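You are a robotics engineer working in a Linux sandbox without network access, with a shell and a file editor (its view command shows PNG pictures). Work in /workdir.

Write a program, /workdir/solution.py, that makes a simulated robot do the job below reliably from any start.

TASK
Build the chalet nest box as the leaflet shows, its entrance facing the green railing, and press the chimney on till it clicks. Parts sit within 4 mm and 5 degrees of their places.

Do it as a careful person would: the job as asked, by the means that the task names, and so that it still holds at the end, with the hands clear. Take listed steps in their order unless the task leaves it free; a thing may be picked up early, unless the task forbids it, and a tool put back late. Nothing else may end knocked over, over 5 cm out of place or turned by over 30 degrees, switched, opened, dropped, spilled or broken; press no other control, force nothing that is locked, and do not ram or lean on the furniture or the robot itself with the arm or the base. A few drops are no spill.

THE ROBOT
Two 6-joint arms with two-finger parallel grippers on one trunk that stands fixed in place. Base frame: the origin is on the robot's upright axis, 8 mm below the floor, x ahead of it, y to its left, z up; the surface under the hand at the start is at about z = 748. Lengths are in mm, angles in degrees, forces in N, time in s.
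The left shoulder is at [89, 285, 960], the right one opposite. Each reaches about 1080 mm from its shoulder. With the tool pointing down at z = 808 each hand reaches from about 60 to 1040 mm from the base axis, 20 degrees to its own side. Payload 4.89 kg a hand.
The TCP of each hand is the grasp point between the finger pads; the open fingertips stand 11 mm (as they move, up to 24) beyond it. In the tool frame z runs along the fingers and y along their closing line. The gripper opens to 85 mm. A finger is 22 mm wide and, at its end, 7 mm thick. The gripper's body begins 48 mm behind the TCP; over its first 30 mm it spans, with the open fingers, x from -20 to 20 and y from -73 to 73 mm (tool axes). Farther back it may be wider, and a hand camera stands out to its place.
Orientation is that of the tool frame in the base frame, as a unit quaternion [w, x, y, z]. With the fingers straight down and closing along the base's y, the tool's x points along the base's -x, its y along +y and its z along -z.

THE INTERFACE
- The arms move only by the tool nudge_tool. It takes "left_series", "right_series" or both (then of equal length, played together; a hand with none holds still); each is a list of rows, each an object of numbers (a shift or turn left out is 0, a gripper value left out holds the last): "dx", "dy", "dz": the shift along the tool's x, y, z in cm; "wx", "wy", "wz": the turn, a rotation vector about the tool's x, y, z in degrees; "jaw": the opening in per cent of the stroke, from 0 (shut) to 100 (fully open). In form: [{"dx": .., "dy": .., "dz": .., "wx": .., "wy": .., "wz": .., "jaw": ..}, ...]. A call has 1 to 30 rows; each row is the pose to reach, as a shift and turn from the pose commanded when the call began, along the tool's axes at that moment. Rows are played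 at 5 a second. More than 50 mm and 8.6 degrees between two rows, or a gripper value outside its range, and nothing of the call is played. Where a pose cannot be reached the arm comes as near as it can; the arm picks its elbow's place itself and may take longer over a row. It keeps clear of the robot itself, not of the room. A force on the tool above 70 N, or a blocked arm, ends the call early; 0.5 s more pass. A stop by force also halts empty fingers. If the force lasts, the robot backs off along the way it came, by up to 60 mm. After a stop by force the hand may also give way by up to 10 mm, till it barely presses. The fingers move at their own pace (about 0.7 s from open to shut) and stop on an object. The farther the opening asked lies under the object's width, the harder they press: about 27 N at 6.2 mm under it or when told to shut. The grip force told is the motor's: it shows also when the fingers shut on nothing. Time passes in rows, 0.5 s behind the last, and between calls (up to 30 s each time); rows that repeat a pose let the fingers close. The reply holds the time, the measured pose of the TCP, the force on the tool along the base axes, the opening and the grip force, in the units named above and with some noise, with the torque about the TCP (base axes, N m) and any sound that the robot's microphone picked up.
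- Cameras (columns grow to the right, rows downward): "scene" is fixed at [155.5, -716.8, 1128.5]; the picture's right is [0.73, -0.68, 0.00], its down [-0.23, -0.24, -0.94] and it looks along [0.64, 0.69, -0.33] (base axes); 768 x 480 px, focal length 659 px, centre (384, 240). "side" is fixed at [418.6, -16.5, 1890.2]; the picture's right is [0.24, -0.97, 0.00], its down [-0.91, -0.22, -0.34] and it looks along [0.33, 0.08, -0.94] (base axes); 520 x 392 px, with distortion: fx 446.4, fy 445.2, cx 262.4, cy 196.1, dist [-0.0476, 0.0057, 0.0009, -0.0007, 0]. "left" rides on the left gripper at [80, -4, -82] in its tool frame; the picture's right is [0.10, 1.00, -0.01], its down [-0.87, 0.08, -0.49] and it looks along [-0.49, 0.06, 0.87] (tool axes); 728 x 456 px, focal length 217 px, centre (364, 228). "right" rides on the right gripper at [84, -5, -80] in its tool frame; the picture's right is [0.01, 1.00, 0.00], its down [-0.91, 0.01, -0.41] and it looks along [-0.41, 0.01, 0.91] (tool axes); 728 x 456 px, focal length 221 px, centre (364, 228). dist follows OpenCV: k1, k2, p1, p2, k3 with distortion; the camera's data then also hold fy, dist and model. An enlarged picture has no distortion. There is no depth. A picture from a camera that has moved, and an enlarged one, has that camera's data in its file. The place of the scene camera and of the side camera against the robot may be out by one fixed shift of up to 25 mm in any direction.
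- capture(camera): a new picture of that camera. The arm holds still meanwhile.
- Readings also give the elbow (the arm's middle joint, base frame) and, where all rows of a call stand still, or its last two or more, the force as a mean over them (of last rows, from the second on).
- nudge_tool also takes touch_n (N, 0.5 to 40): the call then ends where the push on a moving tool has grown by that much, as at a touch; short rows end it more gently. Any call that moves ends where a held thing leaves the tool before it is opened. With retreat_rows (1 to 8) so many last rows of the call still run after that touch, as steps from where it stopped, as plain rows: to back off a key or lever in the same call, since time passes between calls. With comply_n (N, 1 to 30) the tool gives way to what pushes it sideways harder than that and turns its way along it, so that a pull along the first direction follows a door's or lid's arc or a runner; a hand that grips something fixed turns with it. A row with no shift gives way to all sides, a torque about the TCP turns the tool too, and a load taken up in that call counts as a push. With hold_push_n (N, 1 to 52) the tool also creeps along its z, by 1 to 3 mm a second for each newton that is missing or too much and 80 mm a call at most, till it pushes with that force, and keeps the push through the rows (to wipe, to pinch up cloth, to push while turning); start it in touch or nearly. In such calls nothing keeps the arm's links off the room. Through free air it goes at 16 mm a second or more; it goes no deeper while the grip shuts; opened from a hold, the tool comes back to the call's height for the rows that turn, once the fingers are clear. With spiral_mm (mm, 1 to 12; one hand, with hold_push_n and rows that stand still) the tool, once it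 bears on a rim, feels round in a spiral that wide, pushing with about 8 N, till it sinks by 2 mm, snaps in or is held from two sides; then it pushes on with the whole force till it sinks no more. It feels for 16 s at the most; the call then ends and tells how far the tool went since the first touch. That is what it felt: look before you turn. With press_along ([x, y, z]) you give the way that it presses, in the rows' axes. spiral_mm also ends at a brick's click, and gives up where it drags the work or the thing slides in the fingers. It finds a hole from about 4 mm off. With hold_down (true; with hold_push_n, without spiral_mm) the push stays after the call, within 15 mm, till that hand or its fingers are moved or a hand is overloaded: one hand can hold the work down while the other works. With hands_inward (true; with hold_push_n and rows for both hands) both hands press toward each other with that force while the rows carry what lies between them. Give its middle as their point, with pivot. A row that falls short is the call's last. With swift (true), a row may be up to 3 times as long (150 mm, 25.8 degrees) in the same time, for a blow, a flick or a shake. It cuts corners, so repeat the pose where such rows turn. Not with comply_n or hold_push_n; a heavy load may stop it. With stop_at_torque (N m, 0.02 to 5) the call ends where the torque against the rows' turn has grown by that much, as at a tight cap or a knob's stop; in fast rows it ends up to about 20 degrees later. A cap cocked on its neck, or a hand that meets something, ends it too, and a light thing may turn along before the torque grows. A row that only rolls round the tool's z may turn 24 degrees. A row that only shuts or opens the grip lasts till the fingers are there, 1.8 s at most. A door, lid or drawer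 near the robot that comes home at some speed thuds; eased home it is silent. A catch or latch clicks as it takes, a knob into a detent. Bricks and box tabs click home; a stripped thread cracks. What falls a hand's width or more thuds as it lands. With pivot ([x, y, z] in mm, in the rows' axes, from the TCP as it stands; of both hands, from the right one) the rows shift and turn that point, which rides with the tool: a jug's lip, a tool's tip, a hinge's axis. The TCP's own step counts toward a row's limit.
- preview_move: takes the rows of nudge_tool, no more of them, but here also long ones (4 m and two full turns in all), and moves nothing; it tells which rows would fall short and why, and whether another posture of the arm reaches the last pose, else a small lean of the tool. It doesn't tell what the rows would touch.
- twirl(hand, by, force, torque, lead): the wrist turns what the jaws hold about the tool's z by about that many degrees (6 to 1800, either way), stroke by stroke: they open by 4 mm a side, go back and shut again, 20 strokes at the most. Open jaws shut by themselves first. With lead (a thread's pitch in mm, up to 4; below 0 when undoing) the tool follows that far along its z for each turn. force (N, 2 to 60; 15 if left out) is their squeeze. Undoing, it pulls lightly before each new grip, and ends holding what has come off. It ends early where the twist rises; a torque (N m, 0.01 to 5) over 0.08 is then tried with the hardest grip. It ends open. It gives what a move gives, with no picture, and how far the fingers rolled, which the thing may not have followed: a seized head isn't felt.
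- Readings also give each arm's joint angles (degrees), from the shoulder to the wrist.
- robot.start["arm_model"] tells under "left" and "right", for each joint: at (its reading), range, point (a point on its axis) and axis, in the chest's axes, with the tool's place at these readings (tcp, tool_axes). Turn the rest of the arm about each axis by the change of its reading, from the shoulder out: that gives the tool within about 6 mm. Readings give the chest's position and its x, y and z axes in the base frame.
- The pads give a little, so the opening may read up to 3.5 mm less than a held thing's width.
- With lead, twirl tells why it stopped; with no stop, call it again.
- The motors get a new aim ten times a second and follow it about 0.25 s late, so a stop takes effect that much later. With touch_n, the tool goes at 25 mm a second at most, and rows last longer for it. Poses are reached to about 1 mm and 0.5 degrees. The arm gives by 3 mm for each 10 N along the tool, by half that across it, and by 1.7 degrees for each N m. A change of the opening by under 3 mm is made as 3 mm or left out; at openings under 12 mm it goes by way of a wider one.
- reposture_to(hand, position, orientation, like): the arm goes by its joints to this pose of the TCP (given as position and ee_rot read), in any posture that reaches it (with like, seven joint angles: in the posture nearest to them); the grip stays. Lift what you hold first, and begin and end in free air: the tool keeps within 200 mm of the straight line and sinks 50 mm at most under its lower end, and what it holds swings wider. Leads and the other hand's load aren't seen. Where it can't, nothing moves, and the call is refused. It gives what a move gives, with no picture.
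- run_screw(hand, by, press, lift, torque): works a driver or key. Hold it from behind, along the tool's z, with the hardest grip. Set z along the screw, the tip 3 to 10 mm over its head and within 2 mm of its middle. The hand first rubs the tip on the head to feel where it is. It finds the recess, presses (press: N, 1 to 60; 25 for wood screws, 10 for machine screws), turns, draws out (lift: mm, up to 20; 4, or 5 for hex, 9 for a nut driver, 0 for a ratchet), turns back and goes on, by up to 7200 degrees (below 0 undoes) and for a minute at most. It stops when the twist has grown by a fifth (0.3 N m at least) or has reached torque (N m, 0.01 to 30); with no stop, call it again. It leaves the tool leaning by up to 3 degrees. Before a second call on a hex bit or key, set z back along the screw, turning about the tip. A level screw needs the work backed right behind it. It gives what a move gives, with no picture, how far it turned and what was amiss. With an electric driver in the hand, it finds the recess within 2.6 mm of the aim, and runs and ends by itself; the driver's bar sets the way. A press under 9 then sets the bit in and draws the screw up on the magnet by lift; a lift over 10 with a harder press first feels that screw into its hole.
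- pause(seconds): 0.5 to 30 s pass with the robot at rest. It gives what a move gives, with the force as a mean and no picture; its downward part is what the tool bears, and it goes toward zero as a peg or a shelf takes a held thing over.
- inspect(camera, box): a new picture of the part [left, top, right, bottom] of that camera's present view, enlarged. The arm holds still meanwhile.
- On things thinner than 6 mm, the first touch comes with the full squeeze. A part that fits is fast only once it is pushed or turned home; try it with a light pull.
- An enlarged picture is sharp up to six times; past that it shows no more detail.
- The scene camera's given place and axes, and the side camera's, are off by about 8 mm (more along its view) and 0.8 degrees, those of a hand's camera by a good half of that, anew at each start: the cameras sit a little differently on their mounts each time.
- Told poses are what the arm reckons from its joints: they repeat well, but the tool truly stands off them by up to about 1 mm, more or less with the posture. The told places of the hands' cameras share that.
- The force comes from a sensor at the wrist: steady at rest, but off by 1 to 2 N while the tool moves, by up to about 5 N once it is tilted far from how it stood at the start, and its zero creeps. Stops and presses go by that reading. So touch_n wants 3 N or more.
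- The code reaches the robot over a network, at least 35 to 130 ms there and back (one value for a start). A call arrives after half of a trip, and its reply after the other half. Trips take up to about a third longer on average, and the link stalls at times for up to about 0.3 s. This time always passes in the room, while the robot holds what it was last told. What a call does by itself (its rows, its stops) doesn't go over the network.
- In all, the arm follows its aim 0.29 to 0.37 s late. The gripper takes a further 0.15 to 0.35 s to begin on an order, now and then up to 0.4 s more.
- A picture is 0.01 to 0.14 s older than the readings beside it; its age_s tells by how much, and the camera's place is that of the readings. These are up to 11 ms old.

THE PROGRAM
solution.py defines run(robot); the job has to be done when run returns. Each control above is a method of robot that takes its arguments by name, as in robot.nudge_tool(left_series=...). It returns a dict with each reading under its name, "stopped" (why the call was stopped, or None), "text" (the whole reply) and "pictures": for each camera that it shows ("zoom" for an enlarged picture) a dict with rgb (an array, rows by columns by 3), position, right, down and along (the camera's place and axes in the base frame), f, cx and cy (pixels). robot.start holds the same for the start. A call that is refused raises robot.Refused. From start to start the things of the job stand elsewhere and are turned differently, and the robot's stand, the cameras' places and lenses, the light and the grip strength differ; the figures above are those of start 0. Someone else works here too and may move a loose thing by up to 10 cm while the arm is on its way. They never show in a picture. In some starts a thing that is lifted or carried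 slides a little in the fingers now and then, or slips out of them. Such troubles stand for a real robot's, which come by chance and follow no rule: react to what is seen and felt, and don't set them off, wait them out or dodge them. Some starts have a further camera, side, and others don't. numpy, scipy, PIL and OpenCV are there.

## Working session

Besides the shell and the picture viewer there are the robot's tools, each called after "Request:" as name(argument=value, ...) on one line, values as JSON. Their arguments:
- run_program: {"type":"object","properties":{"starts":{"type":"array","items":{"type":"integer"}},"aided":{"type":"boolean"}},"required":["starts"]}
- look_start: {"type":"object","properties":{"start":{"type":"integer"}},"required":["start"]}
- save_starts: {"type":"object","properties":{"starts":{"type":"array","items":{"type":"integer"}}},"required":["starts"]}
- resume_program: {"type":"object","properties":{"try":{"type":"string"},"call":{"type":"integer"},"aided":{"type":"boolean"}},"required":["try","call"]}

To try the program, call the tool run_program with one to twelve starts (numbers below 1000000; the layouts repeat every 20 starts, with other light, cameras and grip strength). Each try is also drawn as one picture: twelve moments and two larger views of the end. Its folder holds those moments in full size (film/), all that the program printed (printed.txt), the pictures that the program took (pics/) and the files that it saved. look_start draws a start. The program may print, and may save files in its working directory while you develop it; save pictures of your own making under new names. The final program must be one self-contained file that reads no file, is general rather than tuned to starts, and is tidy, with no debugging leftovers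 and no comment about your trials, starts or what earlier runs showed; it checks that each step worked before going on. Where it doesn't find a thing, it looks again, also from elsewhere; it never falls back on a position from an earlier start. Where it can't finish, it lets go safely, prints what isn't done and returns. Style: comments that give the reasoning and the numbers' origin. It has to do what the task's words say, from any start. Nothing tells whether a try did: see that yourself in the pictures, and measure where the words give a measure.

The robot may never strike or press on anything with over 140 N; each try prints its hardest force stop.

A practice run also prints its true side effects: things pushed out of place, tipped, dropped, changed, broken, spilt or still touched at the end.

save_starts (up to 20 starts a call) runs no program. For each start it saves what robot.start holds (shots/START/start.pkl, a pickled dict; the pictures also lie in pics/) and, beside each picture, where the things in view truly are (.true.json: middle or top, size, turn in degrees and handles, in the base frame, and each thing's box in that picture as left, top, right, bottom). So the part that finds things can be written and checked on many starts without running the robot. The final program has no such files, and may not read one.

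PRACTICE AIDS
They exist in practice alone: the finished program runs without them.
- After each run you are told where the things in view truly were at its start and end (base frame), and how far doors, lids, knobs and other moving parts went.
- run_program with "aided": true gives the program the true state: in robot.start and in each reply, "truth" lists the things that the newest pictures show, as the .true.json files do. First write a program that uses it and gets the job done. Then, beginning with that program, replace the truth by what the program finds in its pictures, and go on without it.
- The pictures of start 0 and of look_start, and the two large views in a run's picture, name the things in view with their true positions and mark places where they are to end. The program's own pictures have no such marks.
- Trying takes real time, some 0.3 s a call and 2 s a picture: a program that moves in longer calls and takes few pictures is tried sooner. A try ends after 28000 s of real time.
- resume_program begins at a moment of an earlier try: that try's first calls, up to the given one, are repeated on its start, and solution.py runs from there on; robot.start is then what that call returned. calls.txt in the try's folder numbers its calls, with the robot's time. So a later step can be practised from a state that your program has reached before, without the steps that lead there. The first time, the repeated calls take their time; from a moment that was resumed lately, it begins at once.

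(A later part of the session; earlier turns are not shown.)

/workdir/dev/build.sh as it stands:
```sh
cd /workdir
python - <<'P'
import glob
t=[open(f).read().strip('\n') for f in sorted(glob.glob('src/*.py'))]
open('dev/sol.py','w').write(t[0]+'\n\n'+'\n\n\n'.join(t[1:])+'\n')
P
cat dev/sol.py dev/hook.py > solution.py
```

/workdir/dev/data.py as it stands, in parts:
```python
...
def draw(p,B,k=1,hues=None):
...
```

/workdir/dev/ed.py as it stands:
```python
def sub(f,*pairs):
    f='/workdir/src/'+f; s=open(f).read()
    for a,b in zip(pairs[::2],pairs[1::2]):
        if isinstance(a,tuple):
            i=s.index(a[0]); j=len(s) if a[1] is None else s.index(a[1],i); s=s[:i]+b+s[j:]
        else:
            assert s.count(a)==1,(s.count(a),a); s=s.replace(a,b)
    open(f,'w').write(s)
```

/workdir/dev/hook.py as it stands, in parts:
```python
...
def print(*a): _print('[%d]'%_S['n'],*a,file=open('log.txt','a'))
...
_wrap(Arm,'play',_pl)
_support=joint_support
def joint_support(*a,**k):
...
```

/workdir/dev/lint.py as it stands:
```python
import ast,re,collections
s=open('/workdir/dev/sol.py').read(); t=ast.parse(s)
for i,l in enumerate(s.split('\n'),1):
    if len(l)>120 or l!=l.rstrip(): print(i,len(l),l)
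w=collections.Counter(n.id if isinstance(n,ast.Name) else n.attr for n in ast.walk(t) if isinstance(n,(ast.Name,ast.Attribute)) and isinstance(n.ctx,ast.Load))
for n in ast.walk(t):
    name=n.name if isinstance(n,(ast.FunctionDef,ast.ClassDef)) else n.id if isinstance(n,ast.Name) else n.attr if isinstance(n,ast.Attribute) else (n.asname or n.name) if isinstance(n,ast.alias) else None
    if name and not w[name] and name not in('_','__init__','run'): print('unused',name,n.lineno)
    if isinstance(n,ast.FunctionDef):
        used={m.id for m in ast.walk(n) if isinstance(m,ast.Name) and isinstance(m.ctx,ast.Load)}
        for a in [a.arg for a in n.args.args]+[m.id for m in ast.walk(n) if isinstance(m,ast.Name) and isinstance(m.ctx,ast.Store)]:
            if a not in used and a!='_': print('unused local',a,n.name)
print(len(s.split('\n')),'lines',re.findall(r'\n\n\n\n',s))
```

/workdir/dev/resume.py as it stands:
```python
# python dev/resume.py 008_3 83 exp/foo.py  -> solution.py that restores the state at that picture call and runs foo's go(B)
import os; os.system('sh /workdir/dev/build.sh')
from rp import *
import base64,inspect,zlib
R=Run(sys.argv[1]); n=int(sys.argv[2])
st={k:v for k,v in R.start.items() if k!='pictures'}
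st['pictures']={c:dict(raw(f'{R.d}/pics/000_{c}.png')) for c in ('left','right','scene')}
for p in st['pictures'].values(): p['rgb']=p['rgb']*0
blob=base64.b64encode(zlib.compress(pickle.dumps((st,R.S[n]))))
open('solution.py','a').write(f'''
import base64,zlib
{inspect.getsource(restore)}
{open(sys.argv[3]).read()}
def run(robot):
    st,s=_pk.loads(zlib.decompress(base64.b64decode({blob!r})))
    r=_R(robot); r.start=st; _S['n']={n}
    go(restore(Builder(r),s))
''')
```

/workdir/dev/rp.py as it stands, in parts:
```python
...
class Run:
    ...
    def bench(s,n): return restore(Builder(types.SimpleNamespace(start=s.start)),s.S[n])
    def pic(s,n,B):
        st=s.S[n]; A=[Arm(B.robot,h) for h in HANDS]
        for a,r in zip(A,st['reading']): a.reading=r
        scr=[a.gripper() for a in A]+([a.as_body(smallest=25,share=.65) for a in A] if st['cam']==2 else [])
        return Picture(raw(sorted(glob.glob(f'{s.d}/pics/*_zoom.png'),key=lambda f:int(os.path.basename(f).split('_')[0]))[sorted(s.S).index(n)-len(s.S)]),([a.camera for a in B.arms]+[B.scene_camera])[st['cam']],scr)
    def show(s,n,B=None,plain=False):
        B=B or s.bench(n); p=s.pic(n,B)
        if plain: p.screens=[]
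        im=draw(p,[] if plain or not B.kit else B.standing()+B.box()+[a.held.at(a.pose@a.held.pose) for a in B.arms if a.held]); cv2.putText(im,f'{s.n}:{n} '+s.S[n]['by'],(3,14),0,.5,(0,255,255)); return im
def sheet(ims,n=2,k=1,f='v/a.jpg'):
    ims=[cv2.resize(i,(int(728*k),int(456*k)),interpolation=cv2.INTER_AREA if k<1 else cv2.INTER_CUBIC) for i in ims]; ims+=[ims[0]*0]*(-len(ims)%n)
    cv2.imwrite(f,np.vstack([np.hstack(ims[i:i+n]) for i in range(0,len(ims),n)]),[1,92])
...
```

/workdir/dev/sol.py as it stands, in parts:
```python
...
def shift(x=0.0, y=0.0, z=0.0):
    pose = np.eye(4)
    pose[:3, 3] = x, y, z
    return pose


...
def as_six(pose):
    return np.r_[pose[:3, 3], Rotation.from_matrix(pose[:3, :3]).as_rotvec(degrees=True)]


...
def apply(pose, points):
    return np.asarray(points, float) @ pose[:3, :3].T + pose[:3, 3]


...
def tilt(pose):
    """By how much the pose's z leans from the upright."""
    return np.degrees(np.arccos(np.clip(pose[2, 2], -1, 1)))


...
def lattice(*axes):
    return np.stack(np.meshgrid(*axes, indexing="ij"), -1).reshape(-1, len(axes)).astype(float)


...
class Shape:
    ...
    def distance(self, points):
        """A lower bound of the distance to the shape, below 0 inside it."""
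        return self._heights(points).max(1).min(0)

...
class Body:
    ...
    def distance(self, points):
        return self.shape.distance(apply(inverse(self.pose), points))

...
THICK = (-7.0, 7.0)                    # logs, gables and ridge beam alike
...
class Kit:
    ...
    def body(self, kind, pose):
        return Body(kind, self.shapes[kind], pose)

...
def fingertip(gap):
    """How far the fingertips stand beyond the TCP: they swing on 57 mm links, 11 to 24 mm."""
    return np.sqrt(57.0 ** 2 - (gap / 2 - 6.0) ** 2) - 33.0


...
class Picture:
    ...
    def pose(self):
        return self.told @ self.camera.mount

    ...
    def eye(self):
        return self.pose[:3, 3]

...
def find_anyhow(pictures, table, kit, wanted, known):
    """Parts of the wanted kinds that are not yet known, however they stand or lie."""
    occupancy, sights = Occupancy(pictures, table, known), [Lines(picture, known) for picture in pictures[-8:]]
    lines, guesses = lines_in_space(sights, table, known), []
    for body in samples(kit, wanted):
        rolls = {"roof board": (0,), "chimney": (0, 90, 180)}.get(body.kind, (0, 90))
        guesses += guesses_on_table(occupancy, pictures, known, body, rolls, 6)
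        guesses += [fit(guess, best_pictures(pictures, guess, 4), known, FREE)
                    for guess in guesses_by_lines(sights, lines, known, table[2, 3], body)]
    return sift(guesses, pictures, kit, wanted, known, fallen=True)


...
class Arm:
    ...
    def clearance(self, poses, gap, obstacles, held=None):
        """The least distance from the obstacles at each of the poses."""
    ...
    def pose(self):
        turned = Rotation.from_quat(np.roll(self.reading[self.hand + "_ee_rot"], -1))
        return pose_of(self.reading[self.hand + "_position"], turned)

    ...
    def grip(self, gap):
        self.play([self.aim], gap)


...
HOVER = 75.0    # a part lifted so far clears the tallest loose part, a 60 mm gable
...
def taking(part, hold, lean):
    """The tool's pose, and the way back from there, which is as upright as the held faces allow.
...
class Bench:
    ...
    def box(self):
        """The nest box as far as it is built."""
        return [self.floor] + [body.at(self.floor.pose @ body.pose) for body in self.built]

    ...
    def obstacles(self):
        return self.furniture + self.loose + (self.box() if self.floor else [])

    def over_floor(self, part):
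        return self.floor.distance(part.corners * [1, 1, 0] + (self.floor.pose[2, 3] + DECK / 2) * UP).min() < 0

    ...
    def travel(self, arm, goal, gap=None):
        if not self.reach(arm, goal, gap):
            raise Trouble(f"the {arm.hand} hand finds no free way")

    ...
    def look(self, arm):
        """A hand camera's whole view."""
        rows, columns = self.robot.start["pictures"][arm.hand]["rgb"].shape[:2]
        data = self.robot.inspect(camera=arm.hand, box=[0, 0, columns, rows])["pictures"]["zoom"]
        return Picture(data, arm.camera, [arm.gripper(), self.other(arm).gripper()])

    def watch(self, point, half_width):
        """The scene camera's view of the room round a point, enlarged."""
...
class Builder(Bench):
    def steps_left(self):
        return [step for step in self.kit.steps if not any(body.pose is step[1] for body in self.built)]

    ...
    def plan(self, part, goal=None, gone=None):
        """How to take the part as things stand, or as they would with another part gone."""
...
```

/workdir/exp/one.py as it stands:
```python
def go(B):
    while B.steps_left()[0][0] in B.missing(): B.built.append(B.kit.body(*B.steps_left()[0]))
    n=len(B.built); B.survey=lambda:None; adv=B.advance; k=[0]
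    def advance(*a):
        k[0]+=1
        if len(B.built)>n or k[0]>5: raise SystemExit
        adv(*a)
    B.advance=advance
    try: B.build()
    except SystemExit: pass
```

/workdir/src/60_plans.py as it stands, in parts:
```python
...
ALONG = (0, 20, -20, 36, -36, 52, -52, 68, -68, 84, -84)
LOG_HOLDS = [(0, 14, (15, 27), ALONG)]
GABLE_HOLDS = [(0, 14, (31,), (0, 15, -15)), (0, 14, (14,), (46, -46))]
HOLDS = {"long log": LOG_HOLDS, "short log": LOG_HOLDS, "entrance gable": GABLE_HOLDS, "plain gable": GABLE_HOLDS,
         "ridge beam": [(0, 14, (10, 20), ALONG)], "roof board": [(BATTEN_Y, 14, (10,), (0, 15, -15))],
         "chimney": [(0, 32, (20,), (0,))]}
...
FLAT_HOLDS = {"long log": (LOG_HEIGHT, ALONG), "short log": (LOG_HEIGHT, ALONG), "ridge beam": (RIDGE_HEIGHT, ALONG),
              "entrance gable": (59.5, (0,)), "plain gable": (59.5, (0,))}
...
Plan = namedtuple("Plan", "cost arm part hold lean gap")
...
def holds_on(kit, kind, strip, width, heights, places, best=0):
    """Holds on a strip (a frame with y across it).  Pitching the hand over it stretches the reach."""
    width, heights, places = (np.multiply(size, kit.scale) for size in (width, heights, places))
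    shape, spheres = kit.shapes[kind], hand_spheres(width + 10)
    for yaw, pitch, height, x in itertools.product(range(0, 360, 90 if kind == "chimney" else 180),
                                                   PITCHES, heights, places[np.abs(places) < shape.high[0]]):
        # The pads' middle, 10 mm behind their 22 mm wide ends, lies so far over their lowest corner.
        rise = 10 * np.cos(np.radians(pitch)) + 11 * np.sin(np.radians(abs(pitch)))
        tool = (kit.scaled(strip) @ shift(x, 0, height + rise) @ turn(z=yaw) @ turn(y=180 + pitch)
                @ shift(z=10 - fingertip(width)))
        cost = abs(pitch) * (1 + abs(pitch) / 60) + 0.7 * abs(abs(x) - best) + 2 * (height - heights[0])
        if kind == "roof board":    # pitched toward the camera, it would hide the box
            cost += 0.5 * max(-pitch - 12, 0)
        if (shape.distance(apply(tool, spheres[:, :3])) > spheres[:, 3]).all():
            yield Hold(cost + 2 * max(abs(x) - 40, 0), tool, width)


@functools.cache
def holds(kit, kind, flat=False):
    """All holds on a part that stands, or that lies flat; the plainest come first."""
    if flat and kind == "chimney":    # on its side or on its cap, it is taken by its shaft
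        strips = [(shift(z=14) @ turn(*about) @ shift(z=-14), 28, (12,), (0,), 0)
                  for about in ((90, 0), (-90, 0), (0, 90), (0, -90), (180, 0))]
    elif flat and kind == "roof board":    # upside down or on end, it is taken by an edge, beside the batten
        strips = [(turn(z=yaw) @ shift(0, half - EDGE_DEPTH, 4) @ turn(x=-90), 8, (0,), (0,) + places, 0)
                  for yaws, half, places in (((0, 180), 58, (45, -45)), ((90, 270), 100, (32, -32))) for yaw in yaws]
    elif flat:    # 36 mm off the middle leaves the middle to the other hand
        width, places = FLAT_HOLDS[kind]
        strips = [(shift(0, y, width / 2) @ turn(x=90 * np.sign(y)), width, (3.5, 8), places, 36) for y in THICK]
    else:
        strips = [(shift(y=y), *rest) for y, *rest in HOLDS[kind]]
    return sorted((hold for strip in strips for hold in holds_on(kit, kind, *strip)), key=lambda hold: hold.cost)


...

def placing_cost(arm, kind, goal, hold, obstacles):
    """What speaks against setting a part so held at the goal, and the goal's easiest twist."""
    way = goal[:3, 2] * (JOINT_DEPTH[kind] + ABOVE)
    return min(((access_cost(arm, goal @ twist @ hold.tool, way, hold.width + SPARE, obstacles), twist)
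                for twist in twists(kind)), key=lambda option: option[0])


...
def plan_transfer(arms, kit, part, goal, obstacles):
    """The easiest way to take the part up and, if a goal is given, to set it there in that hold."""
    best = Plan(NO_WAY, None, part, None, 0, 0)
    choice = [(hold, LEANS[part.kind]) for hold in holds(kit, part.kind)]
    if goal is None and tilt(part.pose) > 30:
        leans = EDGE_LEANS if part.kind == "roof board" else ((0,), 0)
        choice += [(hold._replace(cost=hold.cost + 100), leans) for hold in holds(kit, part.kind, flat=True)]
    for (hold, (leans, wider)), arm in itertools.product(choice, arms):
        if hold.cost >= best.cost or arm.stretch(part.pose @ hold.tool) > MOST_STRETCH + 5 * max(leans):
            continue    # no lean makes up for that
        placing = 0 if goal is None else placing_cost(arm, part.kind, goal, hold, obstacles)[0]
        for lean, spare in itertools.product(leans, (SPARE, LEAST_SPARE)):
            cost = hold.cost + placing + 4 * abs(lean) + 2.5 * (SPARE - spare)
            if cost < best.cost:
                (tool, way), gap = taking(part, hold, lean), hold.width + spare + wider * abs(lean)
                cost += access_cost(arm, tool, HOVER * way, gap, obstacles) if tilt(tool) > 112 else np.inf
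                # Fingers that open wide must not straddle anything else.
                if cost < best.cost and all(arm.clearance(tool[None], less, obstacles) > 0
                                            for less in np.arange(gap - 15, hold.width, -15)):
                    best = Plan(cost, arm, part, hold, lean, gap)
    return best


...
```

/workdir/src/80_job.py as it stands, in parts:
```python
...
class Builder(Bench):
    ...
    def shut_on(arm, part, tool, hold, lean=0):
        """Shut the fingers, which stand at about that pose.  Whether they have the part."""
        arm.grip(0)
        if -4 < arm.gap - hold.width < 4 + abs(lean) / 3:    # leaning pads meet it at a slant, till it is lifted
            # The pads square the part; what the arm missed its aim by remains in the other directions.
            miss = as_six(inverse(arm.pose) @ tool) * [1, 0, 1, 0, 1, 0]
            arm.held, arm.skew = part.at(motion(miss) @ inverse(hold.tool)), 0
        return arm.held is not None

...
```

```bash
cd /workdir && python - <<'E'
s=open('dev/hook.py').read()
s=s.replace("_support=joint_support","""_shut=Builder.shut_on
def _sh(arm,part,tool,*a):
    r=_shut(arm,part,tool,*a)
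    if not r: print('  shut on gap',arm.gap,'F',arm.force,'miss',as_six(inverse(tool)@arm.pose))
    return r
Builder.shut_on=staticmethod(_sh)
_support=joint_support""")
open('dev/hook.py','w').write(s)
E
cat > exp/wedge.py <<'E'
def go(B):
    p=[b for b in B.loose if B.over_floor(b)][0]; pl=B.plan(p); arm=pl.arm; tool,way=taking(p,pl.hold,pl.lean)
    B.travel(arm,shift(*HOVER*way)@tool,pl.gap); print(pl.lean,pl.gap,arm.go(tool,step=5,touch_n=5),arm.force,as_six(inverse(tool)@arm.pose))
    B.look(arm); B.watch(p.middle,100); arm.grip(0); print(arm.gap,arm.force,as_six(inverse(tool)@arm.pose)); B.look(arm); B.watch(p.middle,100)
    for k in (5,10,20,40,70): arm.go(shift(*k*way)@tool); print(k,arm.gap,arm.force)
    B.look(arm); B.watch(p.middle,200)
E
python dev/resume.py 037_205 240 exp/wedge.py
```

```text
(no output)
```

Request:
resume_program(try="037_start205", call=240, aided=true)

```text
start 205: the program ran to its end; ended at 421 s after 15 calls; force stops 0; side effects: nb floor is still touched; nb short0 is still touched; picture: runs/039_start205/film.png
truly, at the start (base frame, mm): nest box floor middle [768.0, 69.0, 764.0], turned -103.0 degrees; long log middle [630.0, -62.0, 758.0], turned -1.0 degrees; long log middle [751.0, 258.0, 758.0], turned 168.0 degrees; short log middle [665.0, 235.0, 758.0], turned -16.0 degrees; short log middle [819.0, 452.0, 758.0], turned -21.0 degrees; long log middle [933.0, 282.0, 758.0], turned -104.0 degrees; long log middle [616.0, -155.0, 758.0], turned 155.0 degrees; short log middle [709.0, 372.0, 758.0], turned 166.0 degrees; short log middle [987.0, 305.0, 758.0], turned -108.0 degrees; long log middle [723.0, 421.0, 758.0], turned -15.0 degrees; long log middle [669.0, -107.0, 758.0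], turned -8.0 degrees; entrance gable middle [837.0, -204.0, 768.0], turned 68.0 degrees; plain gable middle [786.0, -144.0, 768.0], turned 62.0 degrees; ridge beam middle [526.0, -203.0, 760.0], turned -39.0 degrees; roof board middle [800.0, 574.0, 748.0], turned 93.0 degrees; roof board middle [671.0, -409.0, 748.0], turned -12.0 degrees
truly, at the end (base frame, mm): nest box floor middle [731.0, 83.0, 793.0], turned -99.0 degrees; long log middle [630.0, -62.0, 758.0], turned -1.0 degrees; long log middle [763.0, 139.0, 810.0], turned 171.0 degrees; short log middle [647.0, 126.0, 841.0], turned -99.0 degrees; short log middle [828.0, 68.0, 812.0], turned -99.0 degrees; long log middle [773.0, 137.0, 852.0], turned 171.0 degrees; long log middle [754.0, 19.0, 852.0], turned 171.0 degrees; short log middle [688.0, 90.0, 850.0], turned 81.0 degrees; short log middle [1002.0, 289.0, 743.0], turned -112.0 degrees; long log middle [743.0, 21.0, 810.0], turned -9.0 degrees; long log middle [669.0, -107.0, 758.0], turned -8.0 degrees; entrance gable middle [837.0, -204.0, 768.0], turned 68.0 degrees; plain gable middle [786.0, -144.0, 768.0], turned 62.0 degrees; ridge beam middle [526.0, -203.0, 760.0], turned -39.0 degrees; roof board middle [800.0, 574.0, 748.0], turned 93.0 degrees; roof board middle [671.0, -409.0, 748.0], turned -12.0 degrees
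```

```bash
cd /workdir && cat runs/039*/log.txt; cat runs/039*/calls.txt | tail -18 | tr '\n' ';'; python - <<'E'
import sys; sys.path.insert(0,'dev')
from rp import *
R=Run('039_205'); sheet([R.show(n,plain=True) for n in sorted(R.S)],2,.8)
E
```

```text
[243] -16 41.94055904717821 None [-0.2  0.4 -0.2] [-0.   0.1  0.3  0.1 -0.   0.1]
[246] 27.2 [-0.5  0.5  4.2] [ 0.2  1.  -1.3  0.3  0.1  0.8]
[249] 5 26.8 [ 5.9 -2.8 -5.5]
[250] 10 26.8 [ 2.7 -2.3 -9.5]
[251] 20 27.2 [-0.2 -0.5 -9.2]
[252] 40 27.2 [ 2.1 -0.4 -9.7]
[253] 70 27.6 [ 2.9 -0.8 -9.9]
238 389.3 s inspect;239 397.9 s inspect;240 398.5 s inspect;241 404.9 s nudge_tool;242 406.6 s nudge_tool;243 410.3 s nudge_tool;244 410.4 s inspect;245 410.5 s inspect;246 416.2 s nudge_tool;247 416.3 s inspect;248 416.4 s inspect;249 417.3 s nudge_tool;250 418.2 s nudge_tool;251 419.4 s nudge_tool;252 420.3 s nudge_tool;253 421.2 s nudge_tool;254 421.3 s inspect;255 421.4 s inspect;
```

View /workdir/v/a.jpg

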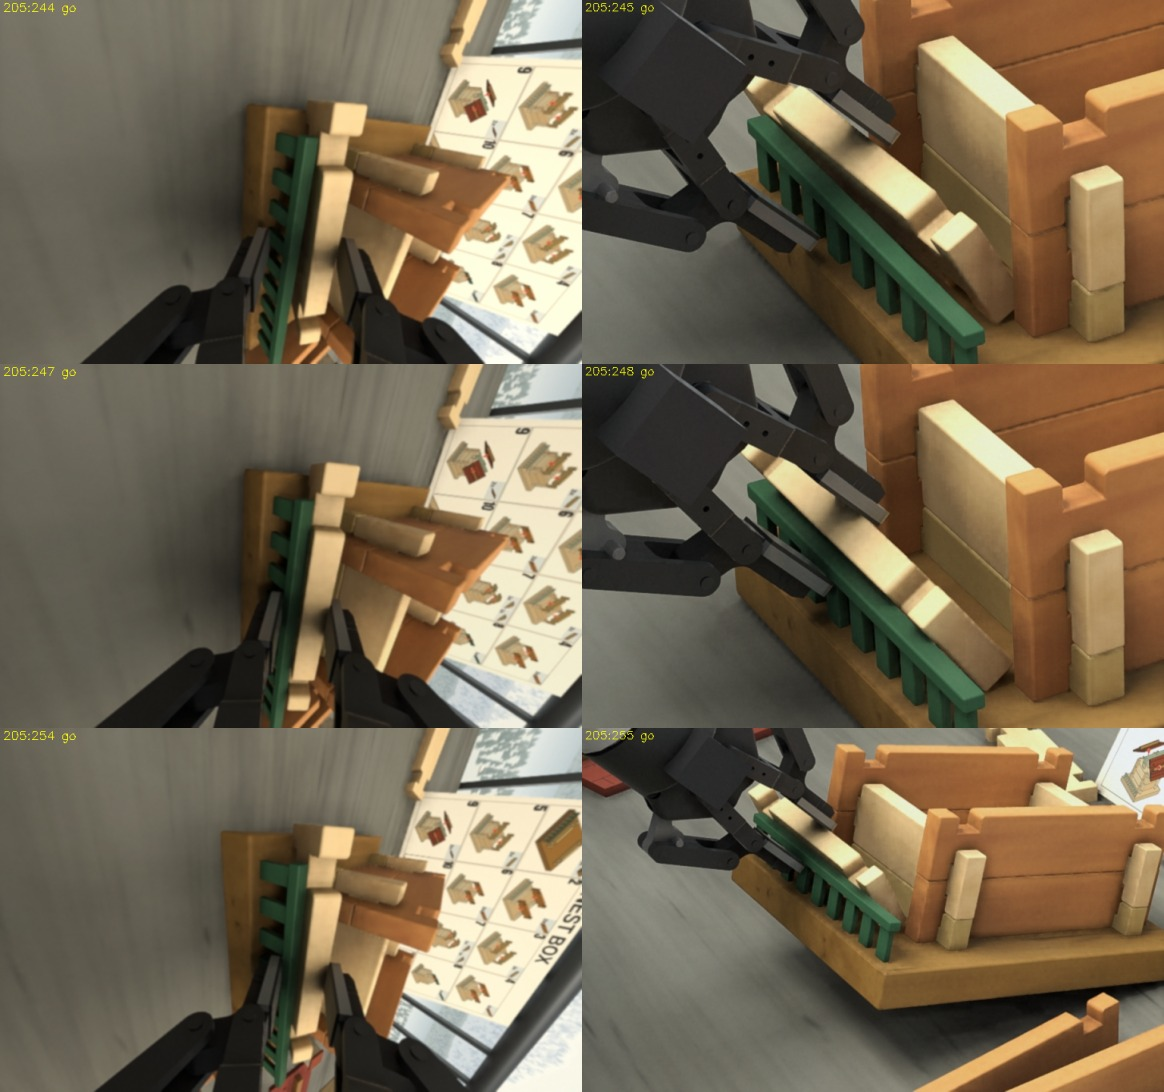

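```bash
cd /workdir && python - <<'E'
import sys; sys.path.insert(0,'dev')
from ed import sub
sub('60_plans.py',('                # Fingers that open wide must','                    best = Plan(cost, arm'),
'''                # The fingers must not straddle anything else, such as the railing that a log leans on.
                if cost < best.cost and all(arm.clearance(tool[None], less, obstacles) > -1
                                            for less in np.arange(hold.width, gap, 10)):
''',
'(15, 27), ALONG','(15, 27, 34), ALONG',
'(0, 14, (31,), (0, 15, -15))','(0, 14, (31, 46), (0, 15, -15))',
'(10, 20), ALONG','(10, 20, 26), ALONG',
'2 * (height - heights[0])','(height - heights[0]) ** 2 / 6')
sub('80_job.py','abs(lean) / 3:','abs(lean) / 6:')
E
python dev/resume.py 037_205 240 exp/one.py
```

```text
(no output)
```

Request:
resume_program(try="037_start205", call=240, aided=true)

```text
start 205: the program ran to its end; ended at 506 s after 64 calls; force stops 0; side effects: none; picture: runs/040_start205/film.png
truly, at the start (base frame, mm): nest box floor middle [768.0, 69.0, 764.0], turned -103.0 degrees; long log middle [630.0, -62.0, 758.0], turned -1.0 degrees; long log middle [751.0, 258.0, 758.0], turned 168.0 degrees; short log middle [665.0, 235.0, 758.0], turned -16.0 degrees; short log middle [819.0, 452.0, 758.0], turned -21.0 degrees; long log middle [933.0, 282.0, 758.0], turned -104.0 degrees; long log middle [616.0, -155.0, 758.0], turned 155.0 degrees; short log middle [709.0, 372.0, 758.0], turned 166.0 degrees; short log middle [987.0, 305.0, 758.0], turned -108.0 degrees; long log middle [723.0, 421.0, 758.0], turned -15.0 degrees; long log middle [669.0, -107.0, 758.0], turned -8.0 degrees; entrance gable middle [837.0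, -204.0, 768.0], turned 68.0 degrees; plain gable middle [786.0, -144.0, 768.0], turned 62.0 degrees; ridge beam middle [526.0, -203.0, 760.0], turned -39.0 degrees; roof board middle [800.0, 574.0, 748.0], turned 93.0 degrees; roof board middle [671.0, -409.0, 748.0], turned -12.0 degrees
truly, at the end (base frame, mm): nest box floor middle [768.0, 69.0, 764.0], turned -103.0 degrees; long log middle [630.0, -62.0, 758.0], turned -1.0 degrees; long log middle [798.0, 123.0, 786.0], turned 167.0 degrees; short log middle [712.0, 82.0, 851.0], turned -103.0 degrees; short log middle [856.0, 49.0, 807.0], turned -103.0 degrees; long log middle [797.0, 123.0, 829.0], turned 167.0 degrees; long log middle [770.0, 7.0, 829.0], turned 167.0 degrees; short log middle [712.0, 82.0, 807.0], turned 77.0 degrees; short log middle [1002.0, 289.0, 743.0], turned -112.0 degrees; long log middle [771.0, 7.0, 786.0], turned -13.0 degrees; long log middle [669.0, -107.0, 758.0], turned -8.0 degrees; entrance gable middle [837.0, -204.0, 768.0], turned 68.0 degrees; plain gable middle [786.0, -144.0, 768.0], turned 62.0 degrees; ridge beam middle [526.0, -203.0, 760.0], turned -39.0 degrees; roof board middle [800.0, 574.0, 748.0], turned 93.0 degrees; roof board middle [671.0, -409.0, 748.0], turned -12.0 degrees
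```

```bash
cd /workdir && cut -c1-220 runs/040*/log.txt | head -60
```

```text
[240] PICK short log [681.1 118.2 786.5] left cost 138 pitch -0 lean 8 gap 38 [ 0.  -0.  60.7]
[243]   sight True 0.78 0.41 0.43
[245]   sight True 0.77 0.43 0.32
[248] the short log slipped out of the fingers; going on from there
[257]   confirm 0.09 [-1.2 -1.8 -6.8 -0.1 -1.  -0.7] box 0.53 NOT BUILT
[257] stock: missing [] new [('short log', array([688., 117., 786.]), array([ 0., -0.,  1.]), '0.72')] gone []
[258]   confirm 0.61 [ 0.7  0.6  0.3  0.  -0.   0.3] box 0.58 
[259]   confirm 0.77 [-0.9 -0.5 -0.4 -0.1  0.   0.1] box 0.57 
[259] PICK short log [688.1 117.4 785.7] left cost 186 pitch -0 lean -16 gap 42 [ 0.  -0.  60.7]
[262]   sight True 0.76 0.29 0.32
[264]   sight True 0.76 0.32 0.28
[266]   shut on gap 0.0 F [-0.8  0.7 10.5] miss [-0.1  2.1 -5.2 -0.6 -0.2  0. ]
[268] the short log was not to be had where it had been; going on from there
[278]   confirm 0.09 [-0.9  2.3  4.6 -0.1  0.6 -0.1] box 0.57 NOT BUILT
[278] stock: missing [] new [('short log', array([688., 118., 786.]), array([-0., -0.,  1.]), '0.72')] gone []
[279]   confirm 0.76 [0.5 0.5 0.2 0.1 0.  0.2] box 0.57 
[280]   confirm 0.68 [-0.9 -0.4 -0.2  0.   0.   0.1] box 0.59 
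[280] PICK short log [688.2 117.6 785.9] left cost 193 pitch 12 lean 0 gap 27 [76.4  0.  54.9]
[282]   sight True 0.83 0.37 0.45
[284]   sight True 0.80 0.42 0.47
[288]   picked d [ 0.  -0.7 -0.3 -0.  -0.   0. ] gap 15.2 sup 0.47
[291]   meas floor [-0.3  0.1  0.3 -0. ] held [ 0.3 -0.2  0.6  0.  -0.2 -0. ] sup 0.75 box 0.54
[294]   meas floor [-0.  -0.2  0.1  0. ] held [ 0.2  0.3 -0.2  0.   0.  -0. ] sup 0.74 box 0.49
[299]   down [ 0.1 -0.3 -0.1 -0.1  0.2  0. ] aim [0. 0. 0.] F [-0.3 -0.6  5.6] [ True  True]
[304]   confirm 0.84 [-0.3  0.1 -0.1 -0.1 -0.1 -0.2] box 0.55 
```

```bash
cd /workdir && python - <<'E'
import sys; sys.path.insert(0,'dev')
from ed import sub
sub('60_plans.py',
'(15, 27, 34), ALONG','(15, 27), ALONG',
'(0, 14, (31, 46), (0, 15, -15))','(0, 14, (31, 44), (0, 15, -15))',
'(10, 20, 26), ALONG','(10, 20), ALONG',
'(height - heights[0]) ** 2 / 6','2 * (height - heights[0])',
'''def holds(kit, kind, flat=False):
    """All holds on a part that stands, or that lies flat; the plainest come first."""
    if flat and''','''def holds(kit, kind, fallen=False):
    """All holds on a part that stands, or the further ones on one that has fallen; the plainest come first."""
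    if fallen and''',
'elif flat and','elif fallen and','elif flat:','elif fallen:',
'''places, 36) for y in THICK]
''','''places, 36) for y in THICK]
        strips.append((np.eye(4), 14, (width - 7,), places))    # out of a cleft, it is drawn by its top 7 mm
''',
'''    if goal is None and tilt(part.pose) > 30:''','''    if goal is None and (part.kind in FLAT_HOLDS or tilt(part.pose) > 30):''',
'flat=True','fallen=True')
E
python dev/resume.py 037_205 240 exp/one.py; python dev/lint.py
```

```text
2369 lines []
```

Request:
resume_program(try="037_start205", call=240, aided=true)

```text
start 205: the program ran to its end; ended at 601 s after 100 calls; force stops 0; side effects: none; picture: runs/041_start205/film.png
truly, at the start (base frame, mm): nest box floor middle [768.0, 69.0, 764.0], turned -103.0 degrees; long log middle [630.0, -62.0, 758.0], turned -1.0 degrees; long log middle [751.0, 258.0, 758.0], turned 168.0 degrees; short log middle [665.0, 235.0, 758.0], turned -16.0 degrees; short log middle [819.0, 452.0, 758.0], turned -21.0 degrees; long log middle [933.0, 282.0, 758.0], turned -104.0 degrees; long log middle [616.0, -155.0, 758.0], turned 155.0 degrees; short log middle [709.0, 372.0, 758.0], turned 166.0 degrees; short log middle [987.0, 305.0, 758.0], turned -108.0 degrees; long log middle [723.0, 421.0, 758.0], turned -15.0 degrees; long log middle [669.0, -107.0, 758.0], turned -8.0 degrees; entrance gable middle [837.0, -204.0, 768.0], turned 68.0 degrees; plain gable middle [786.0, -144.0, 768.0], turned 62.0 degrees; ridge beam middle [526.0, -203.0, 760.0], turned -39.0 degrees; roof board middle [800.0, 574.0, 748.0], turned 93.0 degrees; roof board middle [671.0, -409.0, 748.0], turned -12.0 degrees
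truly, at the end (base frame, mm): nest box floor middle [768.0, 70.0, 764.0], turned -103.0 degrees; long log middle [630.0, -62.0, 758.0], turned -1.0 degrees; long log middle [798.0, 124.0, 786.0], turned 167.0 degrees; short log middle [678.0, 120.0, 786.0], turned -103.0 degrees; short log middle [856.0, 49.0, 807.0], turned -103.0 degrees; long log middle [797.0, 124.0, 829.0], turned 167.0 degrees; long log middle [770.0, 8.0, 829.0], turned 167.0 degrees; short log middle [712.0, 82.0, 807.0], turned 77.0 degrees; short log middle [1002.0, 289.0, 743.0], turned -112.0 degrees; long log middle [771.0, 8.0, 786.0], turned -13.0 degrees; long log middle [669.0, -107.0, 758.0], turned -8.0 degrees; entrance gable middle [837.0, -204.0, 768.0], turned 68.0 degrees; plain gable middle [786.0, -144.0, 768.0], turned 62.0 degrees; ridge beam middle [526.0, -203.0, 760.0], turned -39.0 degrees; roof board middle [800.0, 574.0, 748.0], turned 93.0 degrees; roof board middle [671.0, -409.0, 748.0], turned -12.0 degrees
```

```bash
cd /workdir && cut -c1-220 runs/041*/log.txt | head -60; sh dev/build.sh; cat dev/truth.py; cat dev/film.py; ls runs/037_start200 runs/037_start200/film; ls runs/037_start200/pics | tail -4
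```

```text
[240] PICK short log [681.1 118.2 786.5] left cost 141 pitch 12 lean -16 gap 48 [24.5  0.  54.9]
[242]   sight True 0.64 0.38 0.22
[244]   sight True 0.62 0.36 0.21
[246]   shut on gap 24.8 F [-4.2  1.4  8.8] miss [ 0.6 -2.  -4.1 -0.3 -0.   0.1]
[248] the short log was not to be had where it had been; going on from there
[257]   confirm 0.08 [ 1.  -0.  -2.2  0.1 -0.4 -0.8] box 0.50 NOT BUILT
[257] stock: missing [] new [('short log', array([677., 120., 787.]), array([ 0. , -0.5,  0.9]), '0.76')] gone []
[258]   confirm 0.63 [ 0.6  0.2  0.1 -0.1 -0.   0.4] box 0.60 
[259]   confirm 0.74 [-0.5 -0.4 -0.2  0.  -0.   0.1] box 0.58 
[259] PICK short log [677.2 119.6 786.5] left cost 112 pitch -0 lean -16 gap 48 [ 0.  -0.  53.2]
[262]   sight True 0.69 0.34 0.20
[264]   sight True 0.71 0.29 0.24
[266]   shut on gap 27.2 F [ 7.5 -1.6  7.4] miss [ 0.3  4.  -0.7 -0.5  0.  -0. ]
[268] the short log was not to be had where it had been; going on from there
[278]   confirm 0.08 [-0.5  1.8  5.4  0.2 -0.1 -0.2] box 0.50 NOT BUILT
[278] stock: missing [] new [('short log', array([678., 119., 786.]), array([-0. , -0.5,  0.8]), '0.76')] gone []
[279]   confirm 0.76 [0.5 0.5 0.3 0.2 0.  0.3] box 0.61 
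[280]   confirm 0.75 [-0.6 -0.3 -0.3 -0.1  0.   0. ] box 0.62 
[280] PICK short log [678.  119.3 786.4] left cost 127 pitch 12 lean -16 gap 48 [ 2.9  0.  54.9]
[282]   sight True 0.76 0.55 0.19
[284]   sight True 0.75 0.53 0.15
[286]   shut on gap 27.2 F [ 7.  -1.3  8.6] miss [-0.8 -4.2 -1.4  0.6 -0.1 -0.2]
[288] the short log was not to be had where it had been; going on from there
[297]   confirm 0.08 [-2.   0.6  0.1  0.1  5.5  0.5] box 0.49 NOT BUILT
[297] stock: missing [] new [('short log', array([678., 119., 787.]), array([0. , 0.5, 0.8]), '0.74')] gone []
[298]   confirm 0.69 [ 0.6  0.6  0.4  0.3 -0.   0.2] box 0.58 
[299]   confirm 0.73 [-0.4 -0.3 -0.4 -0.  -0.   0.1] box 0.60 
[299] PICK short log [678.  119.3 786.5] right cost 139 pitch 12 lean 16 gap 48 [-2.9  0.  54.9]
[302]   sight True 0.79 0.58 0.23
[304]   sight True 0.78 0.47 0.22
[306]   shut on gap 27.2 F [ 4.  -0.3  5.9] miss [-0.8 -4.  -0.5  0.6 -0.1 -0.1]
[308] the short log was not to be had where it had been; going on from there
[318]   confirm 0.09 [-2.3  0.8  0.7  0.2  5.6 -0. ] box 0.50 NOT BUILT
[318] stock: missing [] new [('short log', array([678., 119., 786.]), array([0. , 0.5, 0.8]), '0.77')] gone []
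[319]   confirm 0.72 [ 0.5  0.   0.2  0.1 -0.1  0.1] box 0.58 
[320]   confirm 0.72 [-0.3 -0.2 -0.2 -0.1 -0.   0.1] box 0.60 
[320] PICK short log [678.1 119.4 786.4] left cost 140 pitch -0 lean 23 gap 57 [-0.   0.  53.2]
[323]   sight True 0.74 0.27 0.20
[325]   sight True 0.72 0.46 0.17
[327]   shut on gap 0.0 F [-9.   1.9 26.5] miss [-0.   8.4 -9.8 -1.7 -0.   0. ]
[329] the short log was not to be had where it had been; going on from there
[338]   confirm 0.10 [ 2.3  0.3 -2.4 -0.1  0.1  0.3] box 0.55 NOT BUILT
[338] stock: missing [] new [('short log', array([678., 120., 787.]), array([ 0. , -0.5,  0.9]), '0.78')] gone []
[339]   confirm 0.65 [ 0.6 -0.2 -0.  -0.   0.   0.1] box 0.64 
[340]   confirm 0.70 [-0.2  0.  -0.   0.1  0.   0. ] box 0.61 
import json,glob,numpy as np
def truth(s):
    T={}
    for f in sorted(glob.glob(f'/workdir/shots/{s}/pics/*.true.json')):
        for t in json.load(open(f))['things']:
            T[(t['name'],tuple(t['centre']))]=t
    return list(T.values())
import sys,cv2
im=cv2.imread(f"runs/{sys.argv[1].replace('_','_start')}/film.png"); a=sys.argv[2:] 
im=im[:600] if a==['top'] else im[600:] if a==['end'] else im
cv2.imwrite('v/a.jpg',im,[1,88])
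runs/037_start200:
calls.txt
film
film.png
log.txt
pics
printed.txt
solution.py
states.pkl

runs/037_start200/film:
00_0s.png
01_46s.png
02_107s.png
03_148s.png
04_212s.png
05_296s.png
06_412s.png
07_569s.png
08_811s.png
09_950s.png
10_1109s.png
11_1286s.png
846_zoom.json
846_zoom.png
847_zoom.json
847_zoom.png
```

```bash
cd /workdir && python - <<'E'
import sys; sys.path.insert(0,'dev')
from ed import sub
sub('60_plans.py',('                # The fingers must not straddle','                    best = Plan(cost, arm'),
'''                if cost < best.cost and not straddles(tool, gap, hold.width, obstacles):
''',
'''def placing_cost(''','''def straddles(tool, gap, width, obstacles):
    """Whether the shutting pads would catch something else, such as the railing that a log leans on."""
    swept = apply(tool, np.vstack([lattice((-10, 0, 10), (-less / 2, less / 2), fingertip(less) - np.arange(0, 30, 2.5))
                                   for less in np.arange(width, gap, 5)]))
    return any(body.distance(swept).min() < 0 for body in obstacles)


def placing_cost(''')
E
python dev/resume.py 037_205 240 exp/one.py; python dev/lint.py
```

```text
2374 lines []
```

Request:
resume_program(try="037_start205", call=240, aided=true)

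```text
start 205: the program ran to its end; ended at 608 s after 101 calls; force stops 0; side effects: none; picture: runs/042_start205/film.png
truly, at the start (base frame, mm): nest box floor middle [768.0, 69.0, 764.0], turned -103.0 degrees; long log middle [630.0, -62.0, 758.0], turned -1.0 degrees; long log middle [751.0, 258.0, 758.0], turned 168.0 degrees; short log middle [665.0, 235.0, 758.0], turned -16.0 degrees; short log middle [819.0, 452.0, 758.0], turned -21.0 degrees; long log middle [933.0, 282.0, 758.0], turned -104.0 degrees; long log middle [616.0, -155.0, 758.0], turned 155.0 degrees; short log middle [709.0, 372.0, 758.0], turned 166.0 degrees; short log middle [987.0, 305.0, 758.0], turned -108.0 degrees; long log middle [723.0, 421.0, 758.0], turned -15.0 degrees; long log middle [669.0, -107.0, 758.0], turned -8.0 degrees; entrance gable middle [837.0, -204.0, 768.0], turned 68.0 degrees; plain gable middle [786.0, -144.0, 768.0], turned 62.0 degrees; ridge beam middle [526.0, -203.0, 760.0], turned -39.0 degrees; roof board middle [800.0, 574.0, 748.0], turned 93.0 degrees; roof board middle [671.0, -409.0, 748.0], turned -12.0 degrees
truly, at the end (base frame, mm): nest box floor middle [768.0, 69.0, 764.0], turned -103.0 degrees; long log middle [630.0, -62.0, 758.0], turned -1.0 degrees; long log middle [798.0, 123.0, 786.0], turned 167.0 degrees; short log middle [679.0, 120.0, 786.0], turned -103.0 degrees; short log middle [856.0, 49.0, 807.0], turned -103.0 degrees; long log middle [798.0, 123.0, 829.0], turned 167.0 degrees; long log middle [770.0, 7.0, 829.0], turned 167.0 degrees; short log middle [712.0, 82.0, 807.0], turned 77.0 degrees; short log middle [1002.0, 289.0, 743.0], turned -112.0 degrees; long log middle [771.0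, 8.0, 786.0], turned -13.0 degrees; long log middle [669.0, -107.0, 758.0], turned -8.0 degrees; entrance gable middle [837.0, -204.0, 768.0], turned 68.0 degrees; plain gable middle [786.0, -144.0, 768.0], turned 62.0 degrees; ridge beam middle [526.0, -203.0, 760.0], turned -39.0 degrees; roof board middle [800.0, 574.0, 748.0], turned 93.0 degrees; roof board middle [671.0, -409.0, 748.0], turned -12.0 degrees
```

```bash
cd /workdir && cut -c1-220 runs/042*/log.txt | grep -v -E "sight True|confirm 0.[6-9]" | head -40; sh dev/build.sh
```

```text
[240] PICK short log [681.1 118.2 786.5] left cost 166 pitch -0 lean -23 gap 57 [38.9 -0.  53.2]
[247]   shut on gap 0.0 F [-10.4   1.9  23.7] miss [-0.   6.2 -9.6 -1.4 -0.4 -0.1]
[249] the short log was not to be had where it had been; going on from there
[258]   confirm 0.07 [ 1.4  2.5 -6.6 -0.2  0.8  0.4] box 0.51 NOT BUILT
[258] stock: missing [] new [('short log', array([680., 119., 787.]), array([ 0. , -0.5,  0.9]), '0.77')] gone []
[260] PICK short log [679.5 118.6 786.8] left cost 152 pitch 12 lean -16 gap 48 [36.   0.  54.9]
[267]   shut on gap 27.6 F [ 5.6 -0.8  6.9] miss [-0.1  4.  -1.4 -0.7 -0.2  0.6]
[269] the short log was not to be had where it had been; going on from there
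[279]   confirm 0.07 [-0.9  1.9  6.3  0.3 -0.8 -0.1] box 0.47 NOT BUILT
[279] stock: missing [] new [('short log', array([679., 119., 787.]), array([-0. ,  0.5,  0.9]), '0.76')] gone []
[281] PICK short log [679.  119.1 786.6] left cost 146 pitch 24 lean 16 gap 48 [-5.7  0.  55.6]
[288]   shut on gap 27.6 F [ 3.7 -0.9  6.6] miss [-0.3 -3.6 -1.9  0.6 -0.   0.1]
[290] the short log was not to be had where it had been; going on from there
[299]   confirm 0.07 [ 2.7  1.8  7.   0.3 -0.1 -0.2] box 0.50 NOT BUILT
[299] stock: missing [] new [('short log', array([679., 119., 786.]), array([-0. , -0.5,  0.8]), '0.75')] gone []
[301] PICK short log [678.6 119.3 786.1] left cost 127 pitch 12 lean -16 gap 48 [ 2.9  0.  54.9]
[307]   shut on gap 27.2 F [ 6.2 -1.7  7.1] miss [ 0.5 -4.1 -0.9  0.6  0.1 -0.2]
[309] the short log was not to be had where it had been; going on from there
[318]   confirm 0.07 [ 1.3  0.8 -5.9 -0.  -0.2  0.1] box 0.49 NOT BUILT
[318] stock: missing [] new [('short log', array([678., 119., 786.]), array([0. , 0.5, 0.8]), '0.77')] gone []
[320] PICK short log [678.5 119.4 786.4] right cost 139 pitch 12 lean 16 gap 48 [-2.9  0.  54.9]
[327]   shut on gap 27.2 F [ 4.3 -3.4  6.5] miss [-0.2 -4.8 -0.   0.5 -0.4 -0.2]
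[329] the short log was not to be had where it had been; going on from there
[339]   confirm 0.11 [ 1.8  0.  -2.2 -0.1 -1.6  0.2] box 0.54 NOT BUILT
[339] stock: missing [] new [('short log', array([678., 120., 787.]), array([ 0. , -0.5,  0.8]), '0.78')] gone []
```

```bash
cd /workdir && cat > /tmp/t.py <<'E'
import sys; sys.path.insert(0,'dev')
from rp import *
R=Run('039_205'); ims=[]
for n in (245,248):
    B=R.bench(n); p=R.pic(n,B); p.screens=p.screens[:2]; ims.append(draw(p,B.box()+B.loose))
    arm=B.arms[0]; print(arm.gap)
    for g in (42,35,27,20,15): 
        print(g,apply(inverse(B.floor.pose)@arm.pose,[[0,s*g/2,fingertip(g)] for s in (-1,1)])[:,[0,2]].ravel()/B.kit.scale)
sheet(ims,2,1.1)
E
python /tmp/t.py
```

```text
42.0
42 [129.2  38.5 100.7  64.7]
35 [126.3  40.1 102.6  62. ]
27 [123.2  42.1 104.9  59. ]
20 [120.6  44.1 107.   56.6]
15 [118.8  45.6 108.6  54.9]
27.2
42 [129.8  40.  101.1  66.3]
35 [126.8  41.7 103.   63.5]
27 [123.7  43.7 105.3  60.5]
20 [121.1  45.6 107.5  58.1]
15 [119.3  47.1 109.1  56.5]
```

View /workdir/v/a.jpg

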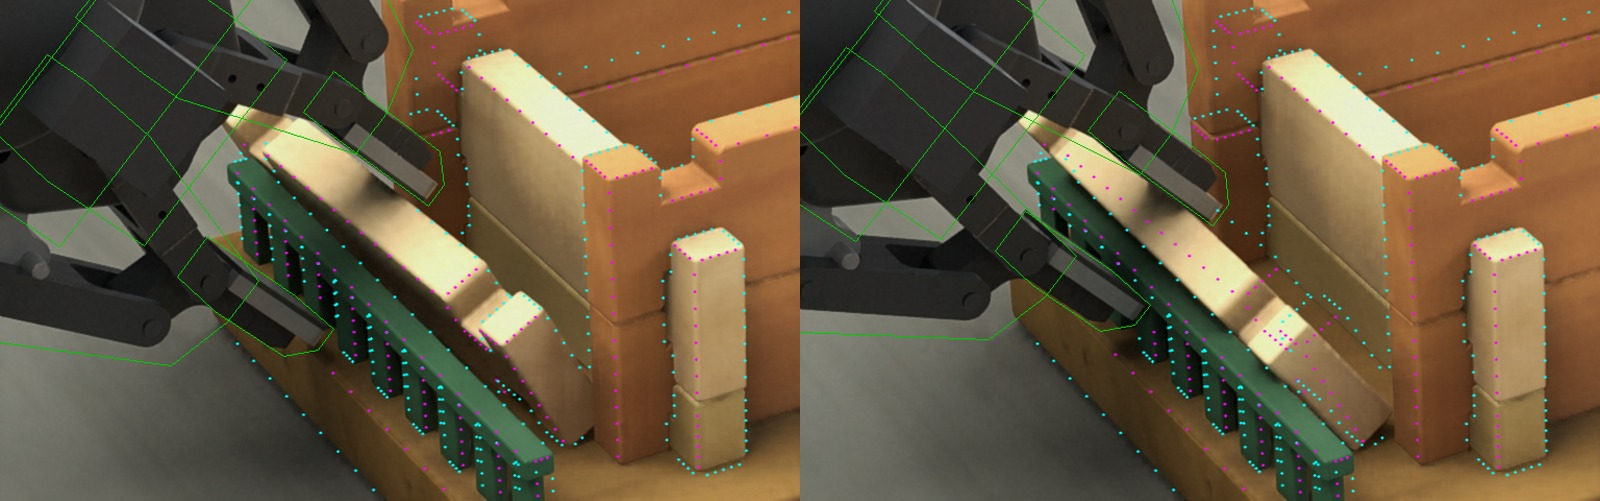

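```bash
cd /workdir && sed -n '/^def plan_transfer/,/^def pokes/p' src/60_plans.py; cat > /tmp/t.py <<'E'
import sys; sys.path.insert(0,'dev')
from rp import *
R=Run('042_205')
for n in (304,324):
    n=min(R.S,key=lambda k:abs(k-n+.1))
    B=R.bench(n); p=[b for b in B.loose if B.over_floor(b)][0]
    pl=B.plan(p,B.floor.pose@B.steps_left()[0][1]); tool,way=taking(p,pl.hold,pl.lean); print(pl.cost,pl.lean,tilt(tool),way,pl.gap,pl.hold.width)
    for g in (48,42,35,27,20,15): 
        print(g,apply(inverse(B.floor.pose)@tool,[[0,s*g/2,fingertip(g)] for s in (-1,1)])[:,[0,2]].ravel()/B.kit.scale)
    print(straddles(tool,pl.gap,pl.hold.width,B.obstacles()))
E
python /tmp/t.py
```

```text
def plan_transfer(arms, kit, part, goal, obstacles):
    """The easiest way to take the part up and, if a goal is given, to set it there in that hold."""
    best = Plan(NO_WAY, None, part, None, 0, 0)
    choice = [(hold, LEANS[part.kind]) for hold in holds(kit, part.kind)]
    if goal is None and (part.kind in FLAT_HOLDS or tilt(part.pose) > 30):
        leans = EDGE_LEANS if part.kind == "roof board" else ((0,), 0)
        choice += [(hold._replace(cost=hold.cost + 100), leans) for hold in holds(kit, part.kind, fallen=True)]
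    for (hold, (leans, wider)), arm in itertools.product(choice, arms):
        if hold.cost >= best.cost or arm.stretch(part.pose @ hold.tool) > MOST_STRETCH + 5 * max(leans):
            continue    # no lean makes up for that
        placing = 0 if goal is None else placing_cost(arm, part.kind, goal, hold, obstacles)[0]
        for lean, spare in itertools.product(leans, (SPARE, LEAST_SPARE)):
            cost = hold.cost + placing + 4 * abs(lean) + 2.5 * (SPARE - spare)
            if cost < best.cost:
                (tool, way), gap = taking(part, hold, lean), hold.width + spare + wider * abs(lean)
                cost += access_cost(arm, tool, HOVER * way, gap, obstacles) if tilt(tool) > 112 else np.inf
                if cost < best.cost and not straddles(tool, gap, hold.width, obstacles):
                    best = Plan(cost, arm, part, hold, lean, gap)
    return best


def pokes(arms, point, obstacles, yaws=(0, 45, 90, 135)):
126.67754186161557 -16 130.54161688445595 [-0.5  0.1  0.8] 47.94055904717821 15.140559047178213
48 [105.5  68.8 135.   35.7]
42 [106.7  66.2 132.6  37.2]
35 [108.3  63.3 129.9  39.1]
27 [110.3  60.1 126.9  41.4]
20 [112.3  57.5 124.6  43.7]
15 [113.7  55.7 122.9  45.3]
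True
126.67157631223552 16 130.51020201886095 [-0.5  0.1  0.8] 47.94055904717821 15.140559047178213
48 [105.4  68.8 135.   35.7]
42 [106.7  66.2 132.5  37.2]
35 [108.3  63.3 129.8  39.1]
27 [110.3  60.1 126.9  41.5]
20 [112.2  57.5 124.5  43.7]
15 [113.6  55.7 122.9  45.3]
True
```

```bash
cd /workdir && python - <<'E'
import sys; sys.path.insert(0,'dev')
from ed import sub
sub('60_plans.py','straddles(tool, gap, hold.width, obstacles)','straddles(tool, gap, obstacles)',
('def straddles(','    return any(body.distance(swept).min() < 0'),'''def straddles(tool, gap, obstacles):
    """Whether the shutting pads would catch something else, such as the railing that a log leans on."""
    swept = apply(tool, np.vstack([lattice((-10, 0, 10), (-y, y), fingertip(2 * y) - np.arange(0, 30, 2.5))
                                   for y in np.arange(0, gap / 2, 2.5)]))
''')
E
python dev/resume.py 037_205 240 exp/one.py; python dev/lint.py
```

```text
2374 lines []
```

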